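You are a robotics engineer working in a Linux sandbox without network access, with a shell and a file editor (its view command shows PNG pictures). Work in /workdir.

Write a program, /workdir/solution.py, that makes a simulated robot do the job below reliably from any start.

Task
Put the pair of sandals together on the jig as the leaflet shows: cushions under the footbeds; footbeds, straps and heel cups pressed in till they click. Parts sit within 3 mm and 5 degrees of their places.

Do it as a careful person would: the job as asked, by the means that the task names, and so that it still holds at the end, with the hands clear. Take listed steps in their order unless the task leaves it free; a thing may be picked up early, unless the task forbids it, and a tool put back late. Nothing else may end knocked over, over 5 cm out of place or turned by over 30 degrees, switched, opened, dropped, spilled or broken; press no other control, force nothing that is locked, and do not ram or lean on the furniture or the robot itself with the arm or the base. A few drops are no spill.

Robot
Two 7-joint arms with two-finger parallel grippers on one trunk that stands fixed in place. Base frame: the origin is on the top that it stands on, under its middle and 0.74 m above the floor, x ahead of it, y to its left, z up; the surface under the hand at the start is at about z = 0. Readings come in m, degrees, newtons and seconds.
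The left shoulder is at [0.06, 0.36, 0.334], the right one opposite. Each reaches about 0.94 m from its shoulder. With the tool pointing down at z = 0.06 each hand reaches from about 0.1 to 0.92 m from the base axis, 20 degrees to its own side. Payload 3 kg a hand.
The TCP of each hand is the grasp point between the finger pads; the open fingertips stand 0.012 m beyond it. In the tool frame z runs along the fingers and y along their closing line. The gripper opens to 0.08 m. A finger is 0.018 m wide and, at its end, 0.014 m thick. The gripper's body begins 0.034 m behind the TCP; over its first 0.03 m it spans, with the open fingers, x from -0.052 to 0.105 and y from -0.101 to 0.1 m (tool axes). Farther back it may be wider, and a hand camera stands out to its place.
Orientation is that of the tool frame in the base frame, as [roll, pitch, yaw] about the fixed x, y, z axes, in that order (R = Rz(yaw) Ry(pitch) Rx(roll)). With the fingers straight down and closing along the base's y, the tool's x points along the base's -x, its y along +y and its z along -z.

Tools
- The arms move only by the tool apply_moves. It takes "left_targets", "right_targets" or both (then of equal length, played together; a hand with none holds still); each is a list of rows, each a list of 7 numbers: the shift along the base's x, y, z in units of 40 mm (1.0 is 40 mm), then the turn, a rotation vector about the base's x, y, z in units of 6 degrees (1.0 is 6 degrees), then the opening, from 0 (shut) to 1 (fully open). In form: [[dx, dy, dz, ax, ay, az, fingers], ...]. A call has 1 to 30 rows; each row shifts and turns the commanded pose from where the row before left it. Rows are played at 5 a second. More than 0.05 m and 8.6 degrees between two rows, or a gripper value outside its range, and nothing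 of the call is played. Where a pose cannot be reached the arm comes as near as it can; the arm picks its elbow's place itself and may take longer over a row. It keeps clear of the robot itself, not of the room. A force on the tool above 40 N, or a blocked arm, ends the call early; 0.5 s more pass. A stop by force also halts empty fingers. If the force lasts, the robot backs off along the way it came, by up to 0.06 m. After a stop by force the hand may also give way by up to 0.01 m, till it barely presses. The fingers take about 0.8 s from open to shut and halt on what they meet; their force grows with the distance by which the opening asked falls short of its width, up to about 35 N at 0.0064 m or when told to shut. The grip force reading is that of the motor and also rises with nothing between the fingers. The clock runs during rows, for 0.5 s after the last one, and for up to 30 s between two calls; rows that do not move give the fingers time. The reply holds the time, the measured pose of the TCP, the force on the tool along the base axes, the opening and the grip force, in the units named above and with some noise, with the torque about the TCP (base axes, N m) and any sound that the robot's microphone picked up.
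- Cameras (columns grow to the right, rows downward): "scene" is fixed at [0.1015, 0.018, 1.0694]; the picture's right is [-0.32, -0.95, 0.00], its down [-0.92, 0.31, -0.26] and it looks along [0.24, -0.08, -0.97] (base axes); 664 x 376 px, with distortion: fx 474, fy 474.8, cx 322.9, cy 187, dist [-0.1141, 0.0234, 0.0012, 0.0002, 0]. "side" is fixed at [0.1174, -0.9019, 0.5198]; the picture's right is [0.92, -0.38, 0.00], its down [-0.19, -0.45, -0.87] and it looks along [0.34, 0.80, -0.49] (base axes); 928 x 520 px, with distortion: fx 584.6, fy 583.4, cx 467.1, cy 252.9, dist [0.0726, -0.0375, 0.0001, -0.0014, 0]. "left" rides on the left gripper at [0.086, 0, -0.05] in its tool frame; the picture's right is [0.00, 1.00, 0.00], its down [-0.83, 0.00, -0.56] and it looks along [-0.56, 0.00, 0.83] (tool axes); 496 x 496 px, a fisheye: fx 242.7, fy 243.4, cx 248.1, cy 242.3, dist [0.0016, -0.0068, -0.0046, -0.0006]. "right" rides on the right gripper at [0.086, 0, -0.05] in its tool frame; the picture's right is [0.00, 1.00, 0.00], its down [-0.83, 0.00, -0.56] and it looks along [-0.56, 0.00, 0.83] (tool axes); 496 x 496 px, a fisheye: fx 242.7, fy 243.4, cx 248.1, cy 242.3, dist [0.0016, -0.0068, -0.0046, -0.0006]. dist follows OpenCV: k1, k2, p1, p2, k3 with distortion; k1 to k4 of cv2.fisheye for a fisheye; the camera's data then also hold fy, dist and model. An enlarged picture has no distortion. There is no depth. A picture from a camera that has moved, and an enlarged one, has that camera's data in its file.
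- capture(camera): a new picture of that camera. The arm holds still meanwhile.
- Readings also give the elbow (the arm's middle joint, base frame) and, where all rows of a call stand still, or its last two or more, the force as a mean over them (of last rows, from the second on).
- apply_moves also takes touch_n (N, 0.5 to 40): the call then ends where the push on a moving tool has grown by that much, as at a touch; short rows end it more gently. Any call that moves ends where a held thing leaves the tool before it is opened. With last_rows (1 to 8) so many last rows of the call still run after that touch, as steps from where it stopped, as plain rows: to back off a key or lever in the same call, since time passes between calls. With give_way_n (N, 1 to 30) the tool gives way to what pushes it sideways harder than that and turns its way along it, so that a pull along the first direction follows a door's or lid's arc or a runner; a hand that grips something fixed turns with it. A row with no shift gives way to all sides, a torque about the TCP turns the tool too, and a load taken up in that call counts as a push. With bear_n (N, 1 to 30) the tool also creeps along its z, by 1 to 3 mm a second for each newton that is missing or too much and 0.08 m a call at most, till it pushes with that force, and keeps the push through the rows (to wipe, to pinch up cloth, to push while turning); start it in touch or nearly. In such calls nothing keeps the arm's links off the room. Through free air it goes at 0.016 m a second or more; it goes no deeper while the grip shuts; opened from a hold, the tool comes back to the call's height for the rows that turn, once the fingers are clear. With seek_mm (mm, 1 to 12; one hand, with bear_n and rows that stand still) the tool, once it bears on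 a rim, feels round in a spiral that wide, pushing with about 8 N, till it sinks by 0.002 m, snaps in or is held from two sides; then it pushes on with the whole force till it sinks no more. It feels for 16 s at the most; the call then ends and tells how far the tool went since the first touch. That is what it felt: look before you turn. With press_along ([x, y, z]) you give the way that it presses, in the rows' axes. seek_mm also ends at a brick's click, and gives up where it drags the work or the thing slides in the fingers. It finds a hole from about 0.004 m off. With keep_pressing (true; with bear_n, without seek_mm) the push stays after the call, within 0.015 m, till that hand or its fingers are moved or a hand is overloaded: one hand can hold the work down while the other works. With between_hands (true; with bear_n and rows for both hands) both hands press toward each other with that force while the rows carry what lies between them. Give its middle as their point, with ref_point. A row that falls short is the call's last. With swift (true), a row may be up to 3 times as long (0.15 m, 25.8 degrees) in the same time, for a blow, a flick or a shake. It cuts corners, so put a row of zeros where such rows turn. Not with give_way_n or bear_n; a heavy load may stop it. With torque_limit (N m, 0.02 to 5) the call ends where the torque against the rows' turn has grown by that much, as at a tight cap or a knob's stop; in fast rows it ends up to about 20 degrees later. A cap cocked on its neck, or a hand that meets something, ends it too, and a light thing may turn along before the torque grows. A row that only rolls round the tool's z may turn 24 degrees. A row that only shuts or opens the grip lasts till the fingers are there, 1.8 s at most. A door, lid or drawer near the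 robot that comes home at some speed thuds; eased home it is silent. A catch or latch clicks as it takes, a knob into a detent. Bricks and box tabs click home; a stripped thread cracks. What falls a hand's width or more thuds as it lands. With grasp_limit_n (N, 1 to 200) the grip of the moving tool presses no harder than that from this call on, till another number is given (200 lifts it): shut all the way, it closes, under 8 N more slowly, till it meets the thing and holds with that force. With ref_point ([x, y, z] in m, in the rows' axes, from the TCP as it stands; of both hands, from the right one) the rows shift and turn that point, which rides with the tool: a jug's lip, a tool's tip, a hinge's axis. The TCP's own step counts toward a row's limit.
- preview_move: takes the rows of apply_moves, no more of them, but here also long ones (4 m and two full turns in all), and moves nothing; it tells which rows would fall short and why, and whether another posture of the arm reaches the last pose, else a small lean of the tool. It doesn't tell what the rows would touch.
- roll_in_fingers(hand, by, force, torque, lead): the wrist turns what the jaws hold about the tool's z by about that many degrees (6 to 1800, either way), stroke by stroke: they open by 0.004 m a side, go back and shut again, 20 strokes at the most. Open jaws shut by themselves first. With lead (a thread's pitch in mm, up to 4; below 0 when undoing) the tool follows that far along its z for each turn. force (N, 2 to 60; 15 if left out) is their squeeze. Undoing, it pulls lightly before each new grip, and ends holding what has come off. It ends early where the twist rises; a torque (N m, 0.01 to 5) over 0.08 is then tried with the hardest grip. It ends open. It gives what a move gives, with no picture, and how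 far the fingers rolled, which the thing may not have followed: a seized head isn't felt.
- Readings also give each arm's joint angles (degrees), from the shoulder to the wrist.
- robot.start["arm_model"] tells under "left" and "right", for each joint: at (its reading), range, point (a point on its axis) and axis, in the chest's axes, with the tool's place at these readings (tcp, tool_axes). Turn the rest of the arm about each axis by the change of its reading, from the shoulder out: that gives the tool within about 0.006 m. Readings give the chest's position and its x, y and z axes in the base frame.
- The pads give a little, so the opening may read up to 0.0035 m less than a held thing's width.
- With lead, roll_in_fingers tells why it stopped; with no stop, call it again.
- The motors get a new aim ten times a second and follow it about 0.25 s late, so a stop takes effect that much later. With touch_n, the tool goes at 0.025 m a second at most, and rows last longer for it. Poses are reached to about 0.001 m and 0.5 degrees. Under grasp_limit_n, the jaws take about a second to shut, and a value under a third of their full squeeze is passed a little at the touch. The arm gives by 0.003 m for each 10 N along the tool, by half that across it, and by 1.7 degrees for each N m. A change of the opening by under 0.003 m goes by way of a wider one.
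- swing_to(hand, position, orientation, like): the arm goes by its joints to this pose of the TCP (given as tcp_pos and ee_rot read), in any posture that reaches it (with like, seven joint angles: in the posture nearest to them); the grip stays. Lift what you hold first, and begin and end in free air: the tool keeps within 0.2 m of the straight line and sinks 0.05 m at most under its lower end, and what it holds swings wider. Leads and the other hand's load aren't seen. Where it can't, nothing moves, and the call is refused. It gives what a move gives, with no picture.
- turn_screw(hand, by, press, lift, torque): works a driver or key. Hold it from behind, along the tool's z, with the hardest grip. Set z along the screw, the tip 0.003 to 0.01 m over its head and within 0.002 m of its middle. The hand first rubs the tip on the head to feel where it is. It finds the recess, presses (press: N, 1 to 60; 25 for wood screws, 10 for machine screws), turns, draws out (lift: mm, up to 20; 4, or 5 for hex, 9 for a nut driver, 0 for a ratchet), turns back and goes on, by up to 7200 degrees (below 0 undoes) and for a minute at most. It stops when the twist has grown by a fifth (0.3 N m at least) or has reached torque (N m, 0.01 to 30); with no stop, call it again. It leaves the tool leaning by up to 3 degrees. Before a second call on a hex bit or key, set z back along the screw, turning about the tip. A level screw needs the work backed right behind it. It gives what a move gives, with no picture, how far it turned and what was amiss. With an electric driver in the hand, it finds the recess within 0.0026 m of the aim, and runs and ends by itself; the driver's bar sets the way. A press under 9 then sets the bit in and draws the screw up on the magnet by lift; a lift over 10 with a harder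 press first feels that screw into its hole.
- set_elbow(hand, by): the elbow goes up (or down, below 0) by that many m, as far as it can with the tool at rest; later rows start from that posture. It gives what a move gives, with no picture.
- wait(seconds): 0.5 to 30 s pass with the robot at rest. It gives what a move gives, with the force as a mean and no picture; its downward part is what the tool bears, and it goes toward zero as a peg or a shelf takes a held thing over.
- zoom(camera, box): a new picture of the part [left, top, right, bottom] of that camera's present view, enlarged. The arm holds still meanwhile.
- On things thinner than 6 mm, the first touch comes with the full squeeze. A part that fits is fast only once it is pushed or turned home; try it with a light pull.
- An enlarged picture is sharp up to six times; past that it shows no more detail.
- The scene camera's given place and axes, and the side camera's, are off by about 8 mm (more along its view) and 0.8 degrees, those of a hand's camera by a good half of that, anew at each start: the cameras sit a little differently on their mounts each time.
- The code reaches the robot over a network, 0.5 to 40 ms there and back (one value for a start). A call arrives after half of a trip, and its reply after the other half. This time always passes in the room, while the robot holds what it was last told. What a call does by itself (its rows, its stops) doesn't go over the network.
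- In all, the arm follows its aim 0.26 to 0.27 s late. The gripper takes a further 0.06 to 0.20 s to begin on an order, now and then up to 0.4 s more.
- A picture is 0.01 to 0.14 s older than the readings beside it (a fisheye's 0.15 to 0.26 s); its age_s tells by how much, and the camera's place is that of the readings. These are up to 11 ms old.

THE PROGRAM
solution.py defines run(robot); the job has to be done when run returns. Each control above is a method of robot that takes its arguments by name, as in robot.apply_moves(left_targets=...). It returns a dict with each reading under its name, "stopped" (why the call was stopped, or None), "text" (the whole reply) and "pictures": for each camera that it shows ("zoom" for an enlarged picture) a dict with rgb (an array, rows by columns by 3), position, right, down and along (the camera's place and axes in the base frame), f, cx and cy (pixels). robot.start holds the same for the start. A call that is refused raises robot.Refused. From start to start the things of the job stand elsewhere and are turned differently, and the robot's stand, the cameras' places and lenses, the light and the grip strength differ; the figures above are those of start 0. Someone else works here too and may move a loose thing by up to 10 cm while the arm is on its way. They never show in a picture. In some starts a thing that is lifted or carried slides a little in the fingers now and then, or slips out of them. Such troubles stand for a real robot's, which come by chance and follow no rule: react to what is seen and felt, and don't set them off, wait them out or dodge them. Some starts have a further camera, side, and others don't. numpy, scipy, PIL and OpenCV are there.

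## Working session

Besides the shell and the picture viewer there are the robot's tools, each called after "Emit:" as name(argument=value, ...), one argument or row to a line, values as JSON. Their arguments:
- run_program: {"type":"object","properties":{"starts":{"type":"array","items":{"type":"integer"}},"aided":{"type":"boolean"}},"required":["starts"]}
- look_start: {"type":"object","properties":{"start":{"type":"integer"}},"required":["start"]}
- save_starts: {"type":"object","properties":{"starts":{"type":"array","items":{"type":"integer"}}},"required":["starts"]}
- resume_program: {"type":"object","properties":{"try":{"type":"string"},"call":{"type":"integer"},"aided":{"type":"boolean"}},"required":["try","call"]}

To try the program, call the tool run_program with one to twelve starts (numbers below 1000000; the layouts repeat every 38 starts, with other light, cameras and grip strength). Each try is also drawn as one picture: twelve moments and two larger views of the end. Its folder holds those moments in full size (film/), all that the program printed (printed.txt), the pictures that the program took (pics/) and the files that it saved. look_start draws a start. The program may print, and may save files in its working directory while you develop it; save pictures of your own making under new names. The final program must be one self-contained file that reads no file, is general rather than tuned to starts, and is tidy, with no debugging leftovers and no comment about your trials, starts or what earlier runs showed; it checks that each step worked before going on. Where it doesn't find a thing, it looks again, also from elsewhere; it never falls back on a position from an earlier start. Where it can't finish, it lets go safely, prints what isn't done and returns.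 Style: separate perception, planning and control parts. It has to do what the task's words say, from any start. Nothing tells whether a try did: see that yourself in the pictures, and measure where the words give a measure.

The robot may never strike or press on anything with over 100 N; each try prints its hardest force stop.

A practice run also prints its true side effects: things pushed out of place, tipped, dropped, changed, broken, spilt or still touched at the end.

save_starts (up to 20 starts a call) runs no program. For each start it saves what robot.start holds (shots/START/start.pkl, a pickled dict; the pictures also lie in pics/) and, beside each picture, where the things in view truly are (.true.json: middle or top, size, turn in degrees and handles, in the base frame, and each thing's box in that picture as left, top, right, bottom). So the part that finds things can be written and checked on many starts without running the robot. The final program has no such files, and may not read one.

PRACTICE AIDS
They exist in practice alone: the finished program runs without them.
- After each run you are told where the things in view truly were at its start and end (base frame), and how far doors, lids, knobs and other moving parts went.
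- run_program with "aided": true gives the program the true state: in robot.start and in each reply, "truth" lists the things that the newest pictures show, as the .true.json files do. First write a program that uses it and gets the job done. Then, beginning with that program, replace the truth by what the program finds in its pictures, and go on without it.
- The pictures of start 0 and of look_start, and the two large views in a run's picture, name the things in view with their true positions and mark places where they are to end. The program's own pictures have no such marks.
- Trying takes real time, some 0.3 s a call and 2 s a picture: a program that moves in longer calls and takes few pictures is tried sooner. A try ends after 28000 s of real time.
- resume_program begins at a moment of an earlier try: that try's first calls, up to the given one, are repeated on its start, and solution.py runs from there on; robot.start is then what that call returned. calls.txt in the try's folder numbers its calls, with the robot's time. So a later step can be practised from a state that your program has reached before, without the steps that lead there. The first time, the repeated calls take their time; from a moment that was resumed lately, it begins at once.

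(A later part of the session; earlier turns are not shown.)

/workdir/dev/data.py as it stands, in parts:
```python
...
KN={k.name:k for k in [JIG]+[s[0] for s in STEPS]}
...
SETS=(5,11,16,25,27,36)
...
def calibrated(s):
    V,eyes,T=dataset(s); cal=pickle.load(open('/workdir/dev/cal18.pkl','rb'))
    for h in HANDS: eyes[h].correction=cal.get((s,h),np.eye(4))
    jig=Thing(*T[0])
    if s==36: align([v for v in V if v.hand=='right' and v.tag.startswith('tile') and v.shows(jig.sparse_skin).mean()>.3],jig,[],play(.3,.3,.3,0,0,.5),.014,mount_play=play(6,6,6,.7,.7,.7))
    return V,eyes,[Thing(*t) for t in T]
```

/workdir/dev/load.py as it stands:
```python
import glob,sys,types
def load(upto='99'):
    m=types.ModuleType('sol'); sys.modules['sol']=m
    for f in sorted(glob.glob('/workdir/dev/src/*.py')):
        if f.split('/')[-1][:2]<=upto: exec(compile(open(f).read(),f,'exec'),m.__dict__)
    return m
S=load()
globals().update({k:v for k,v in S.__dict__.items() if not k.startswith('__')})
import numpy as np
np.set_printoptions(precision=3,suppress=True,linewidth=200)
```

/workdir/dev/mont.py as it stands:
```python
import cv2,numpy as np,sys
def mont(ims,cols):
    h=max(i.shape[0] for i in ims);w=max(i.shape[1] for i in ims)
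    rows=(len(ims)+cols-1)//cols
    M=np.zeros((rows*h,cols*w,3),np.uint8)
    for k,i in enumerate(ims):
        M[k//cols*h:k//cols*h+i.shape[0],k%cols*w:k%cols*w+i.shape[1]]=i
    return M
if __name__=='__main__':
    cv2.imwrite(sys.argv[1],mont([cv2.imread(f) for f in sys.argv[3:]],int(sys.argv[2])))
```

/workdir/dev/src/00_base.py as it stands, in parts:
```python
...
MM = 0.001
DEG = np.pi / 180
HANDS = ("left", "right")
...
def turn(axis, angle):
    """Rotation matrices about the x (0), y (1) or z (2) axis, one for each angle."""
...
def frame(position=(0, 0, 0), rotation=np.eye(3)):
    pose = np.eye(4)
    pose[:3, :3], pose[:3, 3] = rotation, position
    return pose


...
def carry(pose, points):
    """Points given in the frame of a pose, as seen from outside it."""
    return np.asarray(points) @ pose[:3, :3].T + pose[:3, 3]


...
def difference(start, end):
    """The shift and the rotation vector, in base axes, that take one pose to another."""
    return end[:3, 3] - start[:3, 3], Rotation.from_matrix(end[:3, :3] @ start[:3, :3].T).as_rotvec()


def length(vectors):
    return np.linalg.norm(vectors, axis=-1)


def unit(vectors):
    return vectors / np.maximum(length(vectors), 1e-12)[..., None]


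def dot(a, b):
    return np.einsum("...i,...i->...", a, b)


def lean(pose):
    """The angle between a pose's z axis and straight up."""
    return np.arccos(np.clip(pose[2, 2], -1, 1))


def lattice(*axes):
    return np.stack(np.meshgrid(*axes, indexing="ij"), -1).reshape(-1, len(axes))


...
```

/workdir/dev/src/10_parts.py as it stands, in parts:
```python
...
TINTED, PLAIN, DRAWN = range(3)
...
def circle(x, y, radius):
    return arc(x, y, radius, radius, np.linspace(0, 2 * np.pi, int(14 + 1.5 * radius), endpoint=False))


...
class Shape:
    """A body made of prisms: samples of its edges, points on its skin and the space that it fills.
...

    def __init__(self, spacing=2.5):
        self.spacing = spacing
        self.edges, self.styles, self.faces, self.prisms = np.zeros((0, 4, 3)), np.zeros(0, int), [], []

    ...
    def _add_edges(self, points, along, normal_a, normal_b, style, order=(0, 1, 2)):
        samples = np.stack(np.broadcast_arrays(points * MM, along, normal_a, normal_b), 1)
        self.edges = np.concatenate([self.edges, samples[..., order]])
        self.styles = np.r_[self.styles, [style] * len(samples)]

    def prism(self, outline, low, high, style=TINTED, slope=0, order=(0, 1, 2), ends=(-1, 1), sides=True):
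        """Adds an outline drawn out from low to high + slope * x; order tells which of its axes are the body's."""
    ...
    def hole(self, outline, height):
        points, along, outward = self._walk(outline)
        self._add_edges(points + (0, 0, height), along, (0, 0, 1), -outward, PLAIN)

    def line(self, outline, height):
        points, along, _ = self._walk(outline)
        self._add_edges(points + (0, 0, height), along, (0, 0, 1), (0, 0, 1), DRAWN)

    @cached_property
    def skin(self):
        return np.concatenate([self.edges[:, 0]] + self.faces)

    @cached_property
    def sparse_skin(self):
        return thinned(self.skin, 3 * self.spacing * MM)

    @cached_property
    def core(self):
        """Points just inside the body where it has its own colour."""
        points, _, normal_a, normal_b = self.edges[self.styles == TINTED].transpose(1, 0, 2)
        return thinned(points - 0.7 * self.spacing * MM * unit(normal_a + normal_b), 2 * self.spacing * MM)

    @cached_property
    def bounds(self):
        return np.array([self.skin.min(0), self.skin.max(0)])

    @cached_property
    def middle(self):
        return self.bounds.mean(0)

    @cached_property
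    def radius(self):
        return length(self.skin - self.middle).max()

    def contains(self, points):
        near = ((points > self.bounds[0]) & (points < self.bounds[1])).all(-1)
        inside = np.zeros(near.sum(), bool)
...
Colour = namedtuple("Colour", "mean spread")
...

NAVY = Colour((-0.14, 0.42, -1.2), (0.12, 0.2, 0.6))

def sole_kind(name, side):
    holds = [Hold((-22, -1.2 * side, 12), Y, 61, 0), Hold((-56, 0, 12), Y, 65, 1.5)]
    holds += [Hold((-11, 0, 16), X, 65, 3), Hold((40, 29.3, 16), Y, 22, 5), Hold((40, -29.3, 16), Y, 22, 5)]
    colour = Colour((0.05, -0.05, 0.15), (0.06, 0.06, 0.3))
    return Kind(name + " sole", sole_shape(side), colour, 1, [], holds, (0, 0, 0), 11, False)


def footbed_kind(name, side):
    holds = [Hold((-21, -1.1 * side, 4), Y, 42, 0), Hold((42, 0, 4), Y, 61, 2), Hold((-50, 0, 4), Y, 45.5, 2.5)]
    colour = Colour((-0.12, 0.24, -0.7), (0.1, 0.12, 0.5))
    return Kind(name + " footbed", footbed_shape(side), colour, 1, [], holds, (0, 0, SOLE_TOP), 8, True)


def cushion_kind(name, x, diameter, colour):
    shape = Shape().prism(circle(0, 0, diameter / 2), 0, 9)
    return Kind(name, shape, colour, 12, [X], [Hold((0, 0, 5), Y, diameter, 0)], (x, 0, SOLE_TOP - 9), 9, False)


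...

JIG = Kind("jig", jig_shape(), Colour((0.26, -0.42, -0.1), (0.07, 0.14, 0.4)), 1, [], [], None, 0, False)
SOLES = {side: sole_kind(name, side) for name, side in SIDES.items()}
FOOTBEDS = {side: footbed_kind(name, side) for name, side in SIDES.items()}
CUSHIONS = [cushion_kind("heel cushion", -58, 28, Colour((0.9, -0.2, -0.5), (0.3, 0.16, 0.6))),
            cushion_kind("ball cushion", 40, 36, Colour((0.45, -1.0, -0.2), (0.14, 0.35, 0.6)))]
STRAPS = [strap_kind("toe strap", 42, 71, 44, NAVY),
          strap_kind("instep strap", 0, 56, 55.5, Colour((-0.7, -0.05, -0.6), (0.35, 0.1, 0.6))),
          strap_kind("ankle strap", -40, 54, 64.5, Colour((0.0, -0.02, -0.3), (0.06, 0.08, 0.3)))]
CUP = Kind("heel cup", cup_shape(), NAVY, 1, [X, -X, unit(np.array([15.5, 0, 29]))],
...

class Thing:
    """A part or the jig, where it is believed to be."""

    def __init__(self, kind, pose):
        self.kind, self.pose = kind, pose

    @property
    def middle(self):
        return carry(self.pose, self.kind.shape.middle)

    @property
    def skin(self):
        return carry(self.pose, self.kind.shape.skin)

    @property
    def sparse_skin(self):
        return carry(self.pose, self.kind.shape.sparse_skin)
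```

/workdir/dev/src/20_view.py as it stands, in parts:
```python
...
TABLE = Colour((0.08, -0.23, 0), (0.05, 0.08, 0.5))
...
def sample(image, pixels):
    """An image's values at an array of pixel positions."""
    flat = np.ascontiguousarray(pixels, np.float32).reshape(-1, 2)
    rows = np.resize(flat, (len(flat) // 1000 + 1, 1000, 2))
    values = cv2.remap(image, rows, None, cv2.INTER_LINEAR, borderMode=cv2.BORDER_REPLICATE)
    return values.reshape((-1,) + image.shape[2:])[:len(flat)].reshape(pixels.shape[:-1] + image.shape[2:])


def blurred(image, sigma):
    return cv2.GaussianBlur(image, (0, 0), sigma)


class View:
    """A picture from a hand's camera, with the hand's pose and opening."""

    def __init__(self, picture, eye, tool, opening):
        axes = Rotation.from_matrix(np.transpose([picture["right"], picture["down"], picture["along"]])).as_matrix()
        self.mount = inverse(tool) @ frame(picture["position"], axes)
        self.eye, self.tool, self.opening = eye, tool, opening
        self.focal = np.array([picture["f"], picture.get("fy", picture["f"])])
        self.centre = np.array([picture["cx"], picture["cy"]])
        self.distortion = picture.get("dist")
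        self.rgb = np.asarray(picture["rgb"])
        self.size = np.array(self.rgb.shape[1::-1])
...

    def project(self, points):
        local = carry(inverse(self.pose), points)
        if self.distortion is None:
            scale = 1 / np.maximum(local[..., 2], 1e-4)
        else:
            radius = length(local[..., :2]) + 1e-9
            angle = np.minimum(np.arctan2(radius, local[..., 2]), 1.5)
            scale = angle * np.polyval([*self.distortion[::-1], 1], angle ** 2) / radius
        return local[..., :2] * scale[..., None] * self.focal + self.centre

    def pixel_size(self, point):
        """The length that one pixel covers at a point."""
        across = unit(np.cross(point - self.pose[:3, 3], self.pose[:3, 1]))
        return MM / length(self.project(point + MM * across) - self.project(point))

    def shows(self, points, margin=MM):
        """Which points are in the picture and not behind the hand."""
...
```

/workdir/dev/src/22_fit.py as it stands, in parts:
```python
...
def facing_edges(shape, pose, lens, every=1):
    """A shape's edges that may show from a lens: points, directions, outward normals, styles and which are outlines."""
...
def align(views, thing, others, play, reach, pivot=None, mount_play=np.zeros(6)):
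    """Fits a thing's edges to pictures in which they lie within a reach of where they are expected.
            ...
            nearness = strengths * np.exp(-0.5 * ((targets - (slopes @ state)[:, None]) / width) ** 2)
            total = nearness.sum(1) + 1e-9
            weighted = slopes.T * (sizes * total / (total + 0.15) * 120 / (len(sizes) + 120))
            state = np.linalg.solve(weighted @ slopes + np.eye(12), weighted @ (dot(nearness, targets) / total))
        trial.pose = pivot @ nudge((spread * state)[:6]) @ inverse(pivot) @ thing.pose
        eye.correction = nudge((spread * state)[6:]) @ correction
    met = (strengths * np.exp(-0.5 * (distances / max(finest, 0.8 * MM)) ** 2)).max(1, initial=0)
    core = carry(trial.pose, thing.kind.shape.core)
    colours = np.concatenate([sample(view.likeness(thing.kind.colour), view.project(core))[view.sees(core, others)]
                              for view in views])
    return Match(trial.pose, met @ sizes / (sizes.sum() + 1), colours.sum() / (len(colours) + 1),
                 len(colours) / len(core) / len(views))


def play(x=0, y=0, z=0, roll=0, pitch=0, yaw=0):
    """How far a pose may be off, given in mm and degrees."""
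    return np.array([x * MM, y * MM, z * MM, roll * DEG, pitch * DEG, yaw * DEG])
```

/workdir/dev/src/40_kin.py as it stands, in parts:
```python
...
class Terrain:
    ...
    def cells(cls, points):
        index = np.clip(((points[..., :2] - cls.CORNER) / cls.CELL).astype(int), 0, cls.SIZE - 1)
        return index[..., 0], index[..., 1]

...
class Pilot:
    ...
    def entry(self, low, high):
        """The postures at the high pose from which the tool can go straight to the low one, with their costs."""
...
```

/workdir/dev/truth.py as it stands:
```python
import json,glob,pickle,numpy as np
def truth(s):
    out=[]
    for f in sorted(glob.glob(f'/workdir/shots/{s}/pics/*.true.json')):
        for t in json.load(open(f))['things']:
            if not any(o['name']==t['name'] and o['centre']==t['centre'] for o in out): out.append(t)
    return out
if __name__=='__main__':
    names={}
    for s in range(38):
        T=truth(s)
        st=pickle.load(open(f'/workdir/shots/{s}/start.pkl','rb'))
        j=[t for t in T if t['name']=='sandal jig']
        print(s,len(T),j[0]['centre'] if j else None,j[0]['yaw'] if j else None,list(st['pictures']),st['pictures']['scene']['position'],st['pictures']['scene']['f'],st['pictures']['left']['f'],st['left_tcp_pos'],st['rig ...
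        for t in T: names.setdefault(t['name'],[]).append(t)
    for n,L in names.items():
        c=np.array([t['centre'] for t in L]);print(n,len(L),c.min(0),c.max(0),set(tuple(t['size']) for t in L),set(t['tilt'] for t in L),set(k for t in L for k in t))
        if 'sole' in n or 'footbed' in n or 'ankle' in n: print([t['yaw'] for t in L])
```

View /workdir/pics/m1.png

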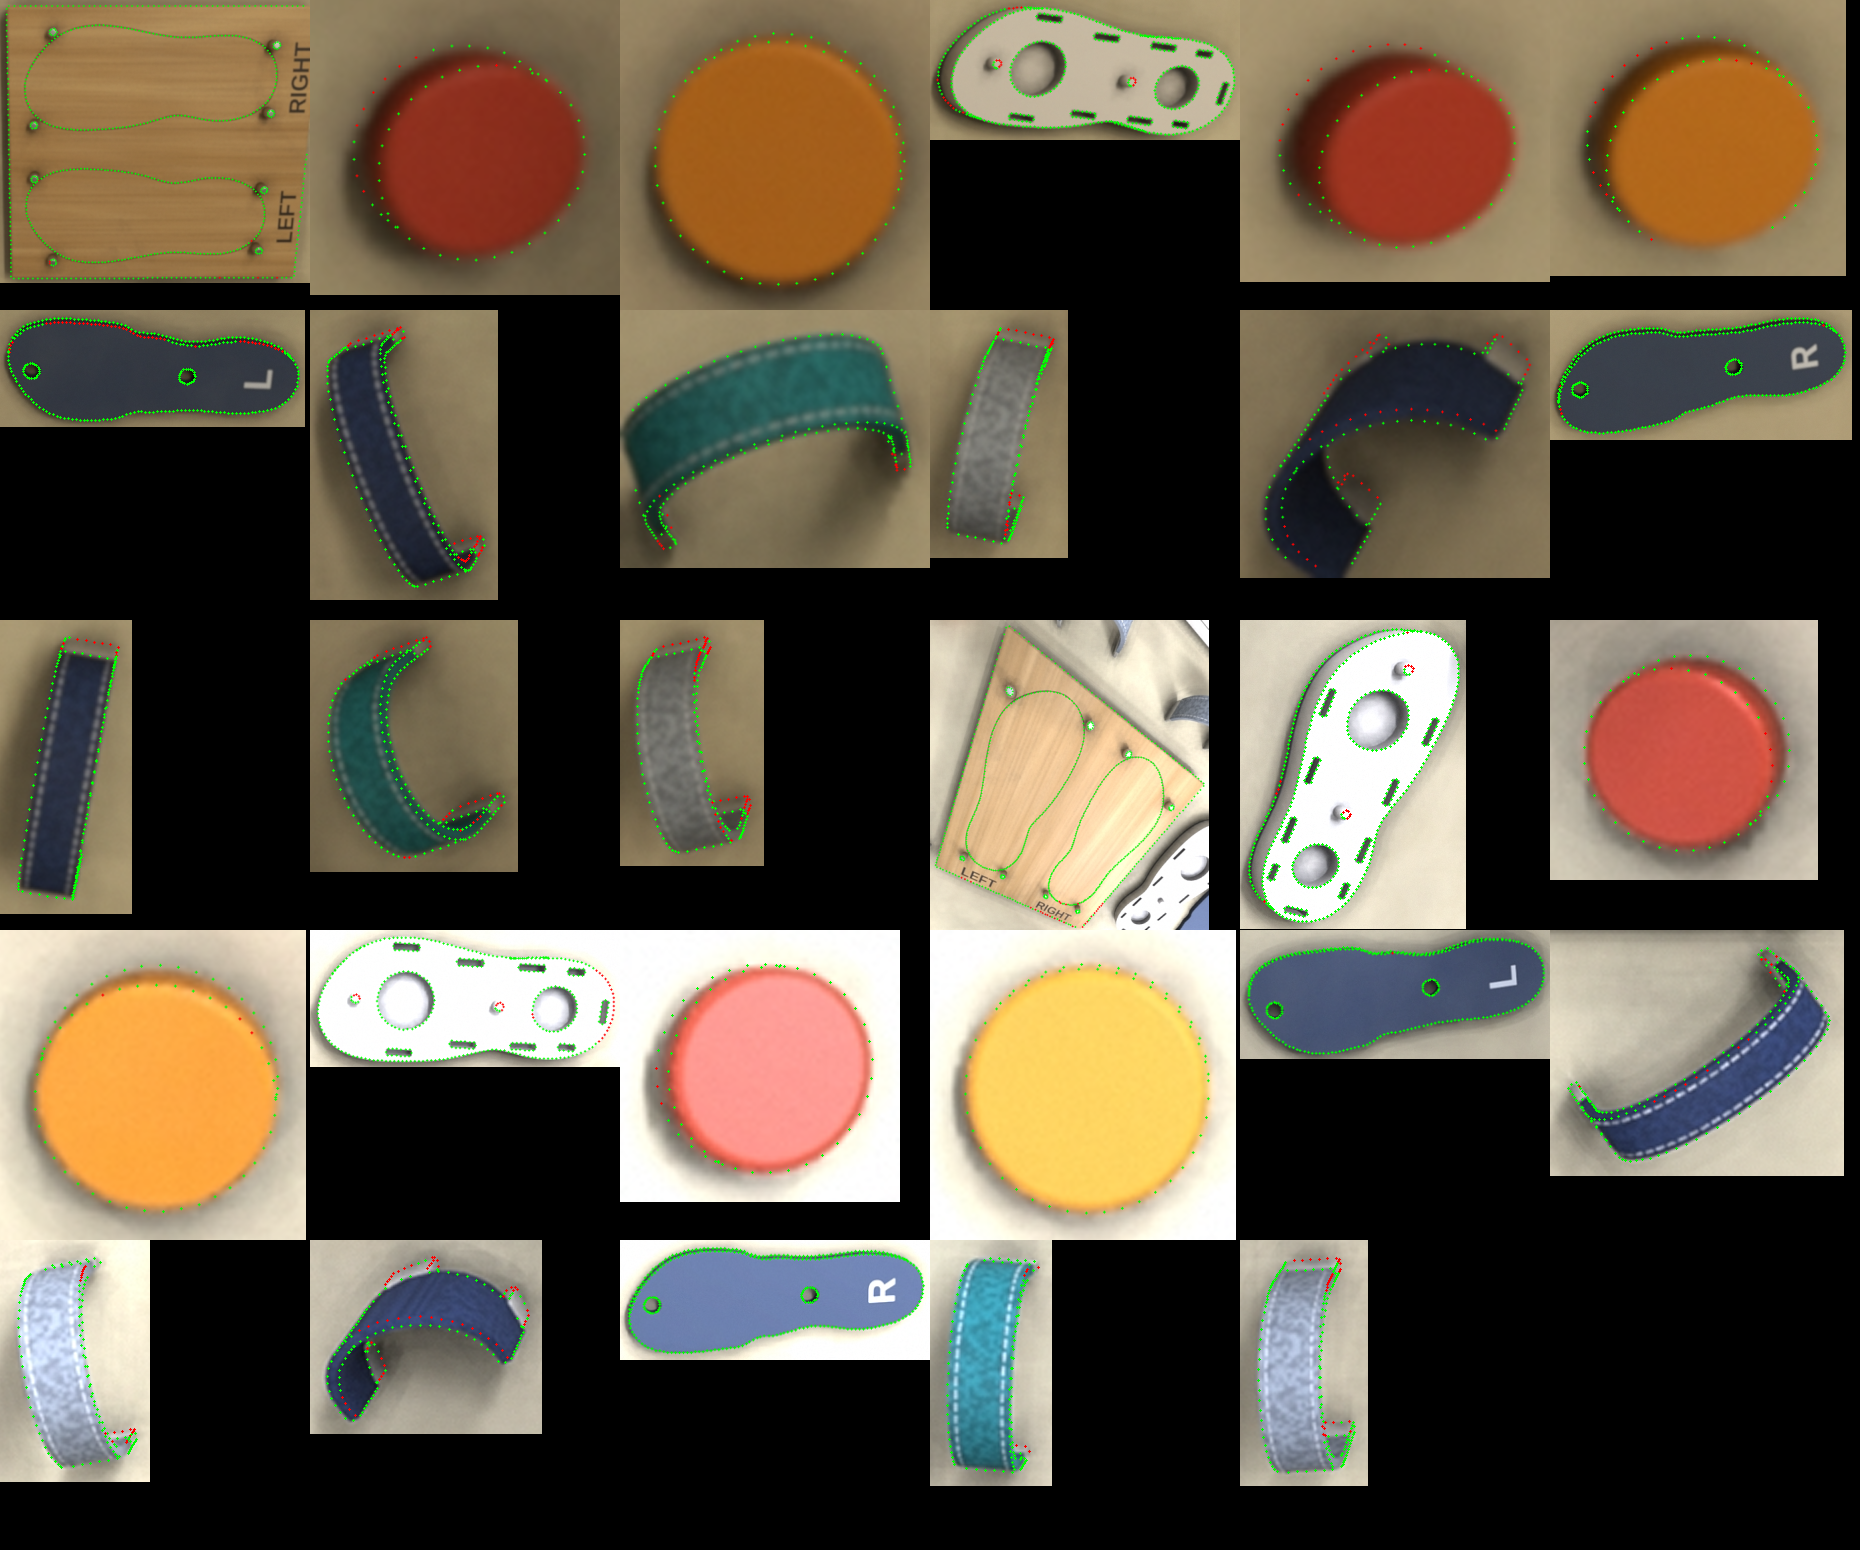

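```bash
cd /workdir/dev; python - <<'E'
import re
s=open('src/10_parts.py').read()
for a,b in [("Colour((-0.14, 0.42, -1.2), (0.12, 0.2, 0.6))","Colour((-0.11, 0.24, -1.05), (0.09, 0.14, 0.6))"),
("Colour((0.05, -0.05, 0.15), (0.06, 0.06, 0.3))","Colour((0.04, -0.1, 0.2), (0.045, 0.055, 0.35))"),
("Colour((-0.12, 0.24, -0.7), (0.1, 0.12, 0.5))","Colour((-0.09, 0.14, -0.65), (0.07, 0.09, 0.5))"),
("Colour((0.26, -0.42, -0.1), (0.07, 0.14, 0.4))","Colour((0.22, -0.39, -0.1), (0.05, 0.09, 0.5))"),
("Colour((0.9, -0.2, -0.5), (0.3, 0.16, 0.6))","Colour((0.83, -0.3, -0.6), (0.24, 0.13, 0.6))"),
("Colour((0.45, -1.0, -0.2), (0.14, 0.35, 0.6))","Colour((0.45, -0.88, -0.35), (0.12, 0.24, 0.6))"),
("Colour((-0.7, -0.05, -0.6), (0.35, 0.1, 0.6))","Colour((-0.6, -0.03, -0.6), (0.28, 0.09, 0.6))"),
("Colour((0.0, -0.02, -0.3), (0.06, 0.08, 0.3))","Colour((-0.01, -0.03, -0.33), (0.045, 0.07, 0.35))"),
("def __init__(self, spacing=2.5):\n        self.spacing = spacing","def __init__(self, spacing=2.5, rounding=0):\n        self.spacing, self.rounding = spacing, rounding"),
("        samples = np.stack(np.broadcast_arrays(points * MM,","        points = points - self.rounding * np.add(normal_a, normal_b)\n        samples = np.stack(np.broadcast_arrays(points * MM,"),
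("Shape().prism(circle(0, 0, diameter / 2), 0, 9)","Shape(2, rounding=0.4).prism(circle(0, 0, diameter / 2), 0, 9, sides=False)"),
]:
    assert a in s,a; s=s.replace(a,b)
s=s.replace('''

class Thing:''','''

def rests(kind):
    """The poses in which a kind of part can lie on a surface through the origin, the upright one first."""
    poses = []
    for down in [-Z, *kind.undersides]:
        rotation = turn(1, np.arctan2(down[0], -down[2]))
        middle, foot = rotation @ kind.shape.middle, (kind.shape.skin @ rotation[2]).min()
        poses.append(frame((-middle[0], -middle[1], -foot), rotation))
    return poses


def twins(kind, pose):
    """The poses in which a part looks just as in this one."""
    return [pose @ frame(rotation=turn(2, 2 * np.pi * index / kind.turns)) for index in range(kind.turns)]


def deviation(kind, pose, place):
    """How far a part is from a place, and by what angle it is turned from it."""
    shift = length(carry(pose, kind.shape.middle) - carry(place, kind.shape.middle))
    if kind.turns > 2:
        return shift, np.arcsin(min(1, length(np.cross(pose[:3, 2], place[:3, 2]))))
    return shift, min(length(difference(twin, place)[1]) for twin in twins(kind, pose))


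class Thing:''')
open('src/10_parts.py','w').write(s)
s=open('src/20_view.py').read()
a=s.index("    @cached_property\n    def colours"); b=s.index("    def project")
s=s[:a]+'''    @cached_property
    def colours(self):
        """For each pixel log(red / green), log(blue / green) and the log of its brightness."""
        return np.log(self.rgb + np.float32(10)) @ self.MIXING.T

    @cached_property
    def background(self):
        brightness = self.colours[::8, ::8, 2]
        return np.percentile(brightness[brightness >= min(np.log(20), brightness.max())], 60)

    def likeness(self, colour, pixels=None):
        """From 0 to 1, how much all or some pixels look like a colour, allowing for channels that are burnt out."""
        rgb = self.rgb if pixels is None else sample(self.rgb, pixels)
        mean = np.float32(colour.mean) + np.float32([*self.eye.cast, self.background])
        logs, tint = np.log(rgb + np.float32(10)), np.float32([mean[0], 0, mean[1]])
        burnt = (rgb > 248).any(-1)
        logs[burnt] = np.where(rgb[burnt] > 248, (logs[burnt] - tint).max(-1, keepdims=True) + tint, logs[burnt])
        misfit = (logs @ self.MIXING.T - mean) / np.float32(colour.spread)
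        return 1 / (1 + (dot(misfit, misfit) / 3) ** 3)

'''+s[b:]
s=s.replace('''    """A picture from a hand's camera, with the hand's pose and opening."""
''','''    """A picture from a hand's camera, with the hand's pose and opening."""
    MIXING = np.float32([(1, -1, 0), (0, -1, 1), (0.3, 0.45, 0.25)])
''')
open('src/20_view.py','w').write(s)
E
cat > src/24_search.py <<'E'


def colour_cast(views):
    """The colour cast of a camera, from the commonest colour of the table under it."""
    found = []
    for view in views:
        ground = lattice(np.arange(0.05, 0.65, 0.01), view.pose[1, 3] + np.arange(-0.4, 0.4, 0.01), [0])
        pixels = view.project(ground[view.shows(ground)])
        colours = sample(view.colours, pixels)
        lit = (sample(view.rgb, pixels).max(-1) < 245) & (colours[:, 2] > np.percentile(colours[:, 2], 20))
        found.append(colours[lit, :2] - TABLE.mean[:2])
    casts = np.concatenate(found)
    tried = casts[::len(casts) // 400 + 1]
    near = length(casts - tried[:, None]) < 0.025
    return casts[near[(near.sum(1) * np.exp(-dot(tried, tried) / 0.2 ** 2)).argmax()]].mean(0)


class Search:
    """Finds poses in which a kind of part, lying on a level surface, agrees roughly with a picture."""
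    STEP, CELL = 4 * MM, 40 * MM
    SHIFTS = lattice(*[np.arange(STEP - CELL, CELL, 2 * STEP) / 2] * 2, [0])

    def __init__(self, view, low, high):
        self.view = view
        counts = np.maximum(1, np.round((np.subtract(high, low)[:2]) / self.CELL))
        middle = np.add(low, high) / 2
        self.cells = middle * (1, 1, 0) + self.CELL * lattice(*[np.arange(n) - (n - 1) / 2 for n in counts], [0])
        self.pixel = view.pixel_size(middle)
        self.sigma = max(1, 2.5 * MM / self.pixel)
        dx, dy = self.slopes(view.colours, max(0.6, self.sigma / 3))
        energy = dot(dx, dx) + dot(dy, dy) + 0.08 ** 2
        self.ridges = blurred(np.dstack([dot(dx, dx) - dot(dy, dy), 2 * dot(dx, dy)]) / energy[..., None], 0.7 * self.sigma)

    @staticmethod
    def slopes(image, sigma):
        """An image's slopes along its rows and columns, such that a step of one gives one."""
        image = blurred(image, sigma)
        return [cv2.Sobel(image, -1, *order, scale=np.hypot(sigma, 0.7) * np.sqrt(2 * np.pi) / 8) for order in ((1, 0), (0, 1))]

    def proposals(self, kind, floors=(0,)):
        """Scores and poses, the best first and no two alike."""
        view, shape = self.view, kind.shape
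        likeness = view.likeness(kind.colour)
        features = np.dstack([self.ridges, *self.slopes(likeness, self.sigma)])
        likeness = cv2.dilate(blurred(likeness, 0.4 * self.sigma), np.ones((int(8 * MM / self.pixel) | 1,) * 2, np.uint8))
        core, found = shape.core[::len(shape.core) // 25 + 1], []
        for (index, rest), floor in product(enumerate(rests(kind)), floors):
            period = 2 * np.pi / (1 if index else kind.turns)
            yaws = np.linspace(0, period, int(period * shape.radius / (8 * MM)) + 1, endpoint=False)
            poses = np.array([frame((0, 0, floor), rotation) @ rest for rotation in turn(2, yaws)])
            cores = core @ poses[:, :3, :3].transpose(0, 2, 1) + poses[:, None, :3, 3]
            for cell in self.cells[view.shows(self.cells)]:
                middle = cell + cores.mean((0, 1))
                moves = view.project(middle + self.SHIFTS) - view.project(middle)
                if sample(likeness, view.project(middle) + moves * 2.2).max() < 0.4:
                    continue
                tints = sample(likeness, view.project(cell + cores)[:, None] + moves[3::7, None]).mean(-1).max(1)
                chosen = np.argsort(-tints)[:min(24, (tints > max(0.45, 0.8 * tints.max())).sum())]
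                for pose in frame(cell) @ poses[chosen]:
                    scores = self.scores(shape, pose, moves, features)
                    found.append((scores.max(), frame(self.SHIFTS[scores.argmax()]) @ pose))
        distinct = []
        for score, pose in sorted(found, key=lambda entry: -entry[0])[:150]:
            if not any(np.all(np.less(deviation(kind, pose, other), (12 * MM, 20 * DEG))) for _, other in distinct):
                distinct.append((score, pose))
            if len(distinct) == 12:
                break
        return distinct

    def scores(self, shape, pose, moves, features):
        """For each move of a model in the picture, how well edges and the border of its colour follow its own."""
        lens = self.view.pose[:3, 3]
        points, along, outward, styles, outline = facing_edges(shape, pose, lens, 3 if len(shape.edges) > 300 else 2)
        across = np.cross(along, unit(points - lens))
        sizes = length(across)
        across *= np.sign(dot(across, outward) + 1e-9)[:, None]
        pixels, ahead, outside = self.view.project(np.array([points, points + MM * along, points + MM * across]))
        normals = unit(ahead - pixels)[:, ::-1] * (1, -1)
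        x, y = normals.T * np.sign(dot(normals, outside - pixels))
        border = sizes * outline * (styles == TINTED)
        weights = np.c_[np.c_[x * x - y * y, 2 * x * y] * (sizes / sizes.sum())[:, None],
                        np.c_[-x, -y] * (border / border.sum())[:, None]]
        return sample(features, pixels + moves[:, None]).reshape(len(moves), -1) @ weights.ravel().astype(np.float32)

    def matches(self, kind, others, floors=(0,), tries=4):
        """The best proposals, each fitted closely, the best first."""
        loose = play(5, 5, 0.5, 0, 0, 8)
        fitted = [align([self.view], Thing(kind, pose), others, loose, 4 * MM) for _, pose in self.proposals(kind, floors)[:tries]]
        return sorted(fitted, key=lambda match: -match.edges - 0.5 * match.colour)
E
python - <<'E'
import re
s=open('data.py').read()
s=s.replace("    return V,eyes,[Thing(*t) for t in T]","""    for h in HANDS:
        fs=[v for v in V if v.hand==h and v.tag.startswith('fish') and v.tag.endswith(' 0')]
        if fs: eyes[h].cast=colour_cast(fs)
    return V,eyes,[Thing(*t) for t in T]""")
open('data.py','w').write(s)
E
cat > t_search.py <<'E'
from data import *
import time
res={}
for s in SETS:
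    V,eyes,T=calibrated(s); t0=time.time(); found={}
    for v in V:
        if not(v.tag.startswith('fish') and v.tag.endswith(' 0')): continue
        y=v.pose[1,3]; se=Search(v,(-.02,y-.14,0),(.72,y+.14,0))
        for k in KN.values():
            for sc,p in se.proposals(k): found.setdefault(k.name,[]).append((sc,p))
    print(s,[eyes[h].cast for h in HANDS],round(time.time()-t0,1))
    for k in KN.values():
        L=sorted(found.get(k.name,[]),key=lambda e:-e[0]); D=[]
        for sc,p in L:
            if all(length(Thing(k,p).middle-Thing(k,q).middle)>.03 for _,q in D): D.append((sc,p))
        o=[]
        for sc,p in D[:4]:
            d=min([deviation(k,p,t.pose) for t in T if t.kind is k] or [(9,0)])
            o.append(f'{sc:.2f}'+(f'[{d[0]/MM:.0f},{d[1]/DEG:.0f}]' if d[0]<.02 else '(%.2f %.2f)'%tuple(p[:2,3])))
        res.setdefault(k.name,[]).append(f'{s}: '+' '.join(o))
for k,L in res.items(): print(k); print('   '+'\n   '.join(L))
E
python t_search.py
```

```text
5 [array([0., 0.]), array([ 0.029, -0.033])] 16.8
11 [array([-0.036,  0.052]), array([-0.   ,  0.047])] 17.9
16 [array([-0.  ,  0.06]), array([-0.041,  0.13 ])] 30.7
25 [array([0.006, 0.023]), array([0.006, 0.031])] 16.2
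27 [array([ 0.015, -0.003]), array([-0.014,  0.   ])] 16.2
36 [array([0., 0.]), array([-0.04 ,  0.064])] 14.4
jig
   5: 1.06[2,180] 0.56(0.37 -0.49) 0.51(0.30 -0.49) 0.47(0.34 -0.46)
   11: 1.27[1,0] 0.53(0.34 -0.18) 0.49(0.34 -0.03) 0.47(0.41 -0.14)
   16: 1.24[2,0] 0.49(0.34 -0.24) 0.43(0.50 -0.50) 0.42(0.34 -0.12)
   25: 1.22[4,0] 0.57(0.32 -0.24) 0.49(0.29 -0.13) 0.47(0.29 -0.18)
   27: 1.30[2,0] 0.54(0.34 -0.03) 0.47(0.42 0.01) 0.47(0.33 -0.11)
   36: 1.07[2,2] 0.59(0.27 -0.42) 0.44(0.27 -0.47) 0.40(0.28 -0.34)
left sole
   5: 1.47[2,2] 1.08(0.08 -0.54) 0.75(0.12 -1.10) 0.73(0.16 -1.10)
   11: 1.31[4,1] 1.21(0.35 -0.32) 0.69(0.57 -0.09) 0.62(0.57 0.51)
   16: 1.15[5,1] 0.89(0.34 -0.37) 0.64(0.57 -0.12) 0.58(0.57 -0.03)
   25: 1.35[3,2] 1.08(0.25 -0.42) 0.68(0.51 -0.12) 0.60(0.52 -0.24)
   27: 1.31[2,2] 1.12(0.34 -0.17) 0.61(0.58 0.03) 0.59(0.58 0.13)
   36: 1.24[1,2] 1.04(0.32 -0.57) 0.62(0.58 -0.37) 0.60(0.58 -0.26)
right sole
   5: 1.22(0.27 -0.32) 1.15[2,2] 0.74(0.16 -1.10) 0.73(0.12 -1.10)
   11: 1.41[1,1] 1.09(0.32 0.03) 0.63(0.57 -0.09) 0.60(0.57 0.51)
   16: 1.07[3,2] 1.04(0.13 0.12) 0.64(0.57 -0.12) 0.57(0.56 -0.23)
   25: 1.22[3,3] 1.13(0.28 -0.06) 0.66(0.51 -0.13) 0.63(0.52 -0.24)
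   27: 1.39[0,1] 1.13(0.32 0.19) 0.58(0.58 0.13) 0.58(0.58 -0.07)
   36: 1.25[4,0] 1.10(0.34 -0.21) 0.60(0.58 -0.46) 0.58(0.58 -0.27)
heel cushion
   5: 1.63[2,0] 1.59[1,0] 1.20(0.36 -0.98) 1.16(0.45 -1.12)
   11: 1.72[2,0] 1.64[3,0] 1.15(0.45 -0.70) 1.04(0.39 -0.63)
   16: 1.72[1,0] 1.45(0.43 -0.74) 1.33(0.32 -0.73) 1.25(0.36 -0.73)
   25: 1.73[3,0] 1.51[3,0] 0.52(0.53 0.07) 0.45(0.71 -0.32)
   27: 1.68[3,0] 1.60[2,0] 1.02(0.36 -0.49) 0.83(0.31 -0.49)
   36: 1.75[2,0] 1.64[2,0] 0.98(0.36 -0.89) 0.30(0.07 -0.25)
ball cushion
   5: 1.74[3,0] 1.55[2,0] 1.27(0.41 -1.02) 1.24(0.37 -1.14)
   11: 1.79[3,0] 1.68[2,0] 1.31(0.30 -0.64) 1.21(0.41 -0.67)
   16: 1.67[3,0] 1.23(0.41 -0.72) 1.16[3,0] 1.12(0.30 -0.69)
   25: 1.80[3,0] 1.64[3,0] 1.04(0.26 -0.74) 0.41(0.01 -0.07)
   27: 1.78[2,0] 1.65[1,0] 1.36(0.41 -0.53) 1.22(0.30 -0.49)
   36: 1.81[3,0] 1.72[2,0] 1.43(0.41 -0.93) 1.28(0.36 -0.94)
left footbed
   5: 1.47[2,2] 1.27(0.33 -0.80) 0.90(0.14 -1.00) 0.71(0.11 -1.00)
   11: 1.48[5,2] 1.19(0.33 -0.43) 0.95(0.14 -0.65) 0.72(0.11 -0.65)
   16: 1.56[3,1] 1.27(0.31 -0.47) 0.90(0.14 -0.70) 0.61(0.41 0.08)
   25: 1.52[1,3] 1.35(0.28 -0.52) 0.64(0.36 -0.51) 0.62(0.23 -0.52)
   27: 1.57[1,0] 1.34(0.34 -0.26) 0.93(0.14 -0.50) 0.62(0.41 0.28)
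   36: 1.64[2,0] 1.33(0.14 -0.67) 0.90(0.14 -0.90) 0.70(0.11 -0.91)
right footbed
   5: 1.43[1,1] 1.25(0.34 -0.22) 0.96(0.14 -1.00) 0.62(0.11 -1.00)
   11: 1.49[2,2] 1.29(0.27 0.15) 0.99(0.14 -0.65) 0.66(0.11 -0.65)
   16: 1.60[2,1] 1.32(0.32 0.07) 0.91(0.13 -0.70) 0.68(0.40 0.08)
   25: 1.59[4,1] 1.36(0.29 0.08) 0.64(0.25 0.08) 0.59(0.23 -0.52)
   27: 1.60[2,1] 1.35(0.32 0.28) 0.99(0.13 -0.50) 0.68(0.40 0.28)
   36: 1.57[4,2] 1.42(0.33 -0.12) 0.98(0.14 -0.90) 0.67(0.40 -0.13)
toe strap
   5: 1.00[7,180] 0.81[3,3] 0.68(0.10 -0.97) 0.63(0.17 -1.00)
   11: 0.89[4,180] 0.88[4,6] 0.68(0.23 0.14) 0.67(0.09 -0.63)
   16: 0.90[3,3] 0.89[3,1] 0.70(0.29 0.05) 0.68(0.38 0.06)
   25: 1.04[17,90] 0.97[14,90] 0.71(0.25 -0.54) 0.69(0.51 0.04)
   27: 0.97[2,0] 0.96[3,180] 0.70(0.30 -0.28) 0.69(0.09 -0.48)
   36: 1.02[2,180] 1.02[3,180] 0.71(0.41 -0.33) 0.70(0.09 -0.88)
instep strap
   5: 0.89[2,3] 0.88[3,5] 0.17(0.60 -0.86) 0.12(0.62 -0.89)
   11: 1.11[4,180] 0.99[1,5] 0.38(0.49 0.07) 0.30(0.42 0.07)
   16: 1.07[4,180] 0.97[4,7] 0.37(0.46 -0.34) 0.36(0.46 0.09)
   25: 1.35[2,180] 0.93[3,2] 0.40(0.38 -0.42) 0.39(0.13 -0.06)
   27: 1.00[3,2] 1.00[0,90] 0.33(0.60 0.34) 0.32(0.60 0.29)
   36: 0.93[2,1] 0.87[0,1] 0.46(0.21 -0.54) 0.41(0.44 -0.11)
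ankle strap
   5: 1.05(0.32 -0.21) 1.01(0.30 -0.82) 0.91[5,2] 0.91(0.35 -0.81)
   11: 0.97(0.24 0.16) 0.92[1,5] 0.89(0.31 -0.43) 0.86(0.30 0.16)
   16: 0.92[1,1] 0.92(0.30 0.07) 0.91[6,3] 0.83(0.28 -0.47)
   25: 1.02[6,180] 0.91(0.26 -0.52) 0.88[4,5] 0.87(0.27 0.08)
   27: 0.98(0.31 -0.26) 0.93(0.30 0.28) 0.92[3,2] 0.85[4,6]
   36: 0.98[5,5] 0.92[2,4] 0.91(0.30 -0.11) 0.90(0.12 -0.68)
heel cup
   5: 0.86(0.41 -0.70) 0.77[6,5] 0.73(0.35 -0.80) 0.71(0.38 -0.22)
   11: 1.09(0.44 -0.46) 0.76(0.11 -0.64) 0.73(0.36 -0.43) 0.69(0.19 -0.65)
   16: 1.12[1,4] 1.05(0.64 -0.51) 0.70(0.36 -0.46) 0.67(0.11 -0.69)
   25: 1.17[2,1] 0.67(0.35 0.06) 0.66(0.26 0.10) 0.66(0.09 0.16)
   27: 1.09(0.56 -0.29) 0.71(0.11 -0.48) 0.69(0.19 -0.50) 0.68(0.29 -0.27)
   36: 0.97[2,0] 0.77(0.11 -0.70) 0.75(0.17 -0.66) 0.74(0.10 -0.88)
```

```bash
cd /workdir/dev; sed -i 's/colours = np.concatenate(\[sample(view.likeness(thing.kind.colour), view.project(core))\[view.sees(core, others)\]/colours = np.concatenate([view.likeness(thing.kind.colour, view.project(core))[view.sees(core, others)]/' src/22_fit.py
cat > t_search2.py <<'E'
from data import *
from mont import mont
import time
res={};ims=[]
for s in SETS:
    V,eyes,T=calibrated(s); t0=time.time(); found={}
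    for v in V:
        if not(v.tag.startswith('fish') and v.tag.endswith(' 0')): continue
        y=v.pose[1,3]; se=Search(v,(-.02,y-.14,0),(.72,y+.14,0))
        if s==16 and abs(y+.6)<.05: ims+=[v.rgb[...,::-1]]+[np.dstack([(v.likeness(k.colour)*255).astype(np.uint8)]*3) for k in CUSHIONS]
        for k in KN.values():
            for sc,p in se.proposals(k): found.setdefault(k.name,[]).append((sc,p))
    for k in KN.values():
        L=sorted(found.get(k.name,[]),key=lambda e:-e[0]); D=[]
        for sc,p in L:
            if all(length(Thing(k,p).middle-Thing(k,q).middle)>.04 for _,q in D) and sc>.55: D.append((sc,p))
        o=[]
        for sc,p in D[:5]:
            t=Thing(k,p); ring=t.middle+(t.sparse_skin-t.middle)*1.3
            v=max([v for v in V if v.tag.startswith('tile')],key=lambda v:v.shows(ring).mean()-.1*length(v.pose[:3,3]-t.middle))
            if v.shows(t.sparse_skin).mean()<.7: continue
            M=Search(v,t.middle,t.middle).matches(k,[])
            if not M: o.append('-'); continue
            ok=[min([np.dot(deviation(k,m.pose,t.pose),(1/.005,1/(6*DEG))) for t in T if t.kind is k] or [99])<2 for m in M]
            m=M[0]; alt=[x for x,g in zip(M,ok) if g!=ok[0]]
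            o.append(('T' if ok[0] else 'F(%.2f %.2f %d)'%(*p[:2,3],lean(m.pose)/DEG))+f'{m.edges:.2f}/{m.colour:.1f}'+(f'>{alt[0].edges:.2f}' if alt else ''))
        res.setdefault(k.name,[]).append(f'{s}: '+' '.join(o))
for k,L in res.items(): print(k); print('   '+'\n   '.join(L))
cv2.imwrite('/workdir/pics/m1.png',mont(ims,3))
E
python t_search2.py
```

```text
jig
   5: T0.65/1.0>0.25
   11: T0.85/1.0>0.30
   16: T0.79/0.9>0.36
   25: 
   27: T0.74/0.9>0.37
   36: 
left sole
   5: T0.76/0.8>0.28 F(0.08 -0.54 0)0.57/0.7 F(0.12 -1.10 0)0.16/0.6 F(0.35 -0.33 0)0.23/0.5 F(0.57 -0.54 0)0.21/0.8
   11: T0.81/0.8>0.32 F(0.35 -0.32 0)0.74/0.8 F(0.57 -0.09 0)0.30/0.7 F(0.57 0.51 0)0.31/0.8 F(0.57 0.01 0)0.22/0.9
   16: T0.86/0.7>0.26 F(0.34 -0.37 0)0.54/0.7 F(0.57 -0.12 0)0.22/0.8 F(0.57 -0.03 0)0.24/1.0 F(0.56 -0.27 0)0.23/0.9
   25: T0.90/0.9>0.28 F(0.25 -0.42 0)0.64/0.8 F(0.51 -0.12 0)0.27/0.9 F(0.52 -0.24 0)0.26/0.8 F(0.52 -0.30 0)0.28/0.9
   27: T0.90/0.9>0.28 F(0.34 -0.17 0)0.72/0.7 F(0.58 0.03 0)0.23/0.9 F(0.58 0.13 0)0.25/0.9 F(0.57 -0.08 0)0.25/0.9
   36: T0.87/0.9>0.32 F(0.32 -0.57 0)0.71/0.7 F(0.58 -0.37 0)0.24/0.9 F(0.58 -0.26 0)0.23/0.9 F(0.62 -0.94 0)0.21/0.8
right sole
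   5: F(0.27 -0.32 0)0.61/0.7 T0.71/0.7>0.27 F(0.16 -1.10 0)0.24/0.6 F(0.35 -0.33 0)0.25/0.5 F(0.57 -0.54 0)0.17/0.8
   11: T0.88/0.9>0.32 F(0.32 0.03 0)0.69/0.7 F(0.57 -0.09 0)0.29/0.8 F(0.57 0.51 0)0.30/0.8 F(0.57 0.00 0)0.30/0.8
   16: T0.65/0.7>0.27 F(0.13 0.12 0)0.72/0.6 F(0.57 -0.12 0)0.27/0.7 F(0.56 -0.23 0)0.25/0.9 F(0.57 -0.03 0)0.23/0.9
   25: T0.89/0.8>0.27 F(0.28 -0.06 0)0.73/0.8 F(0.51 -0.13 0)0.29/0.9 F(0.52 -0.24 0)0.26/0.8 F(0.52 -0.33 0)0.28/0.9
   27: T0.88/0.7>0.32 F(0.32 0.19 0)0.71/0.8 F(0.58 0.13 0)0.24/0.9 F(0.58 -0.07 0)0.25/0.9 F(0.58 0.03 0)0.29/0.7
   36: T0.87/0.7>0.31 F(0.34 -0.21 0)0.71/0.8 F(0.58 -0.46 0)0.23/0.9 F(0.58 -0.27 0)0.22/1.0 F(0.58 -0.37 0)0.23/0.8
heel cushion
   5: T0.76/0.9>0.44 T0.83/0.9>0.54 F(0.36 -0.98 90)0.70/0.2 -
   11: T0.73/1.0>0.40 T0.76/1.0>0.39 - F(0.39 -0.63 90)0.61/0.3
   16: T0.75/1.0>0.42 - F(0.32 -0.73 90)0.42/0.3 F(0.36 -0.73 90)0.72/0.3 F(0.27 -0.74 90)0.48/0.3
   25: T0.65/1.0>0.39 T0.82/0.9>0.50
   27: T0.80/1.0>0.39 T0.82/0.9>0.44 F(0.36 -0.49 90)0.51/0.2 -
   36: T0.75/1.0>0.38 T0.82/0.9>0.62 F(0.36 -0.89 90)0.47/0.2
ball cushion
   5: T0.78/1.0>0.36 T0.64/0.8>0.42 F(0.41 -1.02 90)0.42/0.7 F(0.37 -1.14 90)0.39/0.6 F(0.42 -1.10 90)0.42/0.8
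   11: T0.83/1.0>0.37 T0.77/1.0>0.38 F(0.30 -0.64 90)0.66/0.6 F(0.41 -0.67 90)0.71/0.2 F(0.41 -0.72 90)0.43/0.6
   16: T0.86/1.0>0.41 F(0.41 -0.72 90)0.41/0.5 T0.86/1.0>0.37 F(0.30 -0.69 90)0.70/0.6 F(0.45 -0.74 90)0.53/0.5
   25: T0.70/1.0>0.39 T0.74/0.9>0.51 F(0.26 -0.74 90)0.52/0.6
   27: T0.81/1.0>0.38 T0.81/0.9>0.43 F(0.41 -0.53 90)0.39/0.6 F(0.30 -0.49 90)0.65/0.6 F(0.36 -0.54 90)0.44/0.5
   36: T0.73/1.0>0.43 T0.84/0.9>0.42 F(0.41 -0.93 90)0.34/0.7 F(0.36 -0.94 90)0.40/0.5 F(0.30 -0.89 90)0.72/0.6
left footbed
   5: T0.71/1.0>0.29 F(0.33 -0.80 0)0.53/0.8 F(0.14 -1.00 0)0.44/0.5 F(0.30 -0.21 0)0.22/0.7 F(0.42 -0.22 0)0.16/0.5
   11: T0.78/1.0>0.34 F(0.33 -0.43 0)0.57/0.8 F(0.14 -0.65 0)0.50/0.6 F(0.40 -0.42 0)0.23/0.5
   16: T0.77/1.0>0.34 F(0.31 -0.47 0)0.58/0.8 F(0.14 -0.70 0)0.43/0.7 F(0.41 0.08 0)0.24/0.5 F(0.27 0.06 0)0.26/0.6
   25: T0.80/1.0>0.32 F(0.28 -0.52 0)0.60/0.8 F(0.36 -0.51 0)0.23/0.5 F(0.23 -0.52 0)0.32/0.3 F(0.25 0.09 0)0.36/0.7
   27: T0.77/1.0>0.33 F(0.34 -0.26 0)0.61/0.8 F(0.14 -0.50 0)0.45/0.6 F(0.41 0.28 0)0.26/0.6 F(0.41 -0.26 0)0.21/0.5
   36: T0.81/1.0>0.34 F(0.14 -0.67 0)0.63/0.8 F(0.14 -0.90 0)0.45/0.5 F(0.10 -0.68 0)0.31/0.6 F(0.21 -0.65 0)0.29/0.5
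right footbed
   5: T0.74/1.0>0.29 F(0.34 -0.22 0)0.53/0.8 F(0.14 -1.00 0)0.39/0.5 F(0.30 -0.21 0)0.23/0.7 F(0.42 -0.22 0)0.22/0.6
   11: T0.85/1.0>0.37 F(0.27 0.15 0)0.53/0.8 F(0.14 -0.65 0)0.48/0.7 F(0.34 0.13 0)0.19/0.5
   16: T0.85/1.0>0.38 F(0.32 0.07 0)0.55/0.8 F(0.13 -0.70 0)0.42/0.7 F(0.40 0.08 0)0.26/0.5 F(0.28 0.06 0)0.36/0.6
   25: T0.91/1.0>0.32 F(0.29 0.08 0)0.61/0.8 F(0.25 0.08 0)0.40/0.7 F(0.23 -0.52 0)0.31/0.3 F(0.36 0.06 0)0.21/0.5
   27: T0.89/1.0>0.38 F(0.32 0.28 0)0.55/0.8 F(0.13 -0.50 0)0.43/0.7 F(0.40 0.28 0)0.26/0.6 F(0.29 -0.27 0)0.28/0.6
   36: T0.86/1.0>0.35 F(0.33 -0.12 0)0.57/0.8 F(0.14 -0.90 0)0.43/0.6 F(0.40 -0.13 0)0.29/0.5 F(0.10 -0.69 0)0.22/0.6
toe strap
   5: T0.76/0.7>0.43 T0.73/0.7>0.44 F(0.10 -0.97 0)0.48/0.6 F(0.17 -1.00 90)0.34/0.7 F(0.36 -0.79 180)0.24/0.9
   11: T0.80/0.8>0.57 T0.74/0.9>0.49 F(0.09 -0.63 90)0.30/0.8 F(0.43 -0.46 90)0.32/0.6
   16: T0.88/0.8>0.70 T0.80/0.9>0.47 F(0.29 0.05 0)0.27/0.9 F(0.38 0.06 180)0.32/0.7 F(0.27 -0.48 0)0.23/0.8
   25: T0.79/0.9>0.63 T0.76/0.9>0.61 F(0.25 -0.54 0)0.30/0.9 F(0.51 0.04 90)0.24/0.6 F(0.26 0.10 180)0.37/0.9
   27: T0.77/0.9>0.54 T0.84/0.7>0.64 F(0.30 -0.28 0)0.30/0.9 F(0.09 -0.48 90)0.30/0.8 F(0.28 0.26 0)0.31/0.7
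   36: T0.84/0.8>0.61 T0.80/0.9>0.56 F(0.41 -0.33 90)0.32/0.6 F(0.09 -0.88 90)0.28/0.8 F(0.29 -0.13 0)0.32/0.8
instep strap
   5: T0.65/0.9>0.45 T0.78/0.9>0.35
   11: T0.83/0.9>0.43 T0.79/1.0>0.54
   16: T0.87/1.0>0.67 T0.83/1.0>0.49
   25: T0.84/1.0>0.56 T0.83/0.9>0.40
   27: T0.77/1.0>0.30 F(0.11 -0.26 90)0.80/0.8
   36: T0.86/0.9>0.45 T0.81/0.9>0.51
ankle strap
   5: - F(0.30 -0.82 180)0.15/0.3 T0.60/0.9>0.25 - -
   11: - T0.86/0.8>0.51 - - F(0.09 -0.65 0)0.47/0.8
   16: T0.65/1.0>0.28 - T0.67/0.9>0.33 F(0.28 -0.47 0)0.21/0.7 F(0.33 -0.47 90)0.34/0.1
   25: T0.73/1.0>0.50 - T0.77/0.9>0.40 - -
   27: F(0.31 -0.26 179)0.21/0.1 - T0.70/1.0>0.45 T0.67/1.0>0.40 -
   36: T0.81/0.9>0.50 T0.71/0.9>0.53 - F(0.12 -0.68 179)0.29/0.1 -
heel cup
   5: F(0.41 -0.70 0)0.72/0.9 T0.65/0.9>0.54 F(0.35 -0.80 90)0.29/0.8 F(0.38 -0.22 151)0.24/0.9 F(0.11 -0.99 0)0.38/0.8
   11: F(0.44 -0.46 0)0.76/0.9 F(0.11 -0.64 0)0.38/0.8 F(0.36 -0.43 90)0.28/0.8 F(0.19 -0.65 0)0.45/0.9 F(0.23 0.17 0)0.28/0.9
   16: T0.77/1.0>0.56 F(0.64 -0.51 0)0.63/1.0 F(0.36 -0.46 90)0.23/0.8 F(0.11 -0.69 0)0.39/0.5 F(0.29 0.05 0)0.24/0.9
   25: T0.73/1.0>0.51 F(0.35 0.06 90)0.24/0.8 F(0.26 0.10 0)0.39/1.0 F(0.09 0.16 151)0.43/0.8 F(0.10 -0.54 151)0.40/0.8
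   27: F(0.56 -0.29 0)0.71/1.0 F(0.11 -0.48 0)0.45/0.4 F(0.19 -0.50 0)0.46/0.9 F(0.29 -0.27 0)0.26/0.8 F(0.27 0.25 0)0.22/1.0
   36: T0.67/1.0>0.51 F(0.11 -0.70 0)0.26/0.8 F(0.17 -0.66 0)0.32/0.8 F(0.10 -0.88 0)0.33/0.7 F(0.19 -0.90 0)0.44/0.9
```

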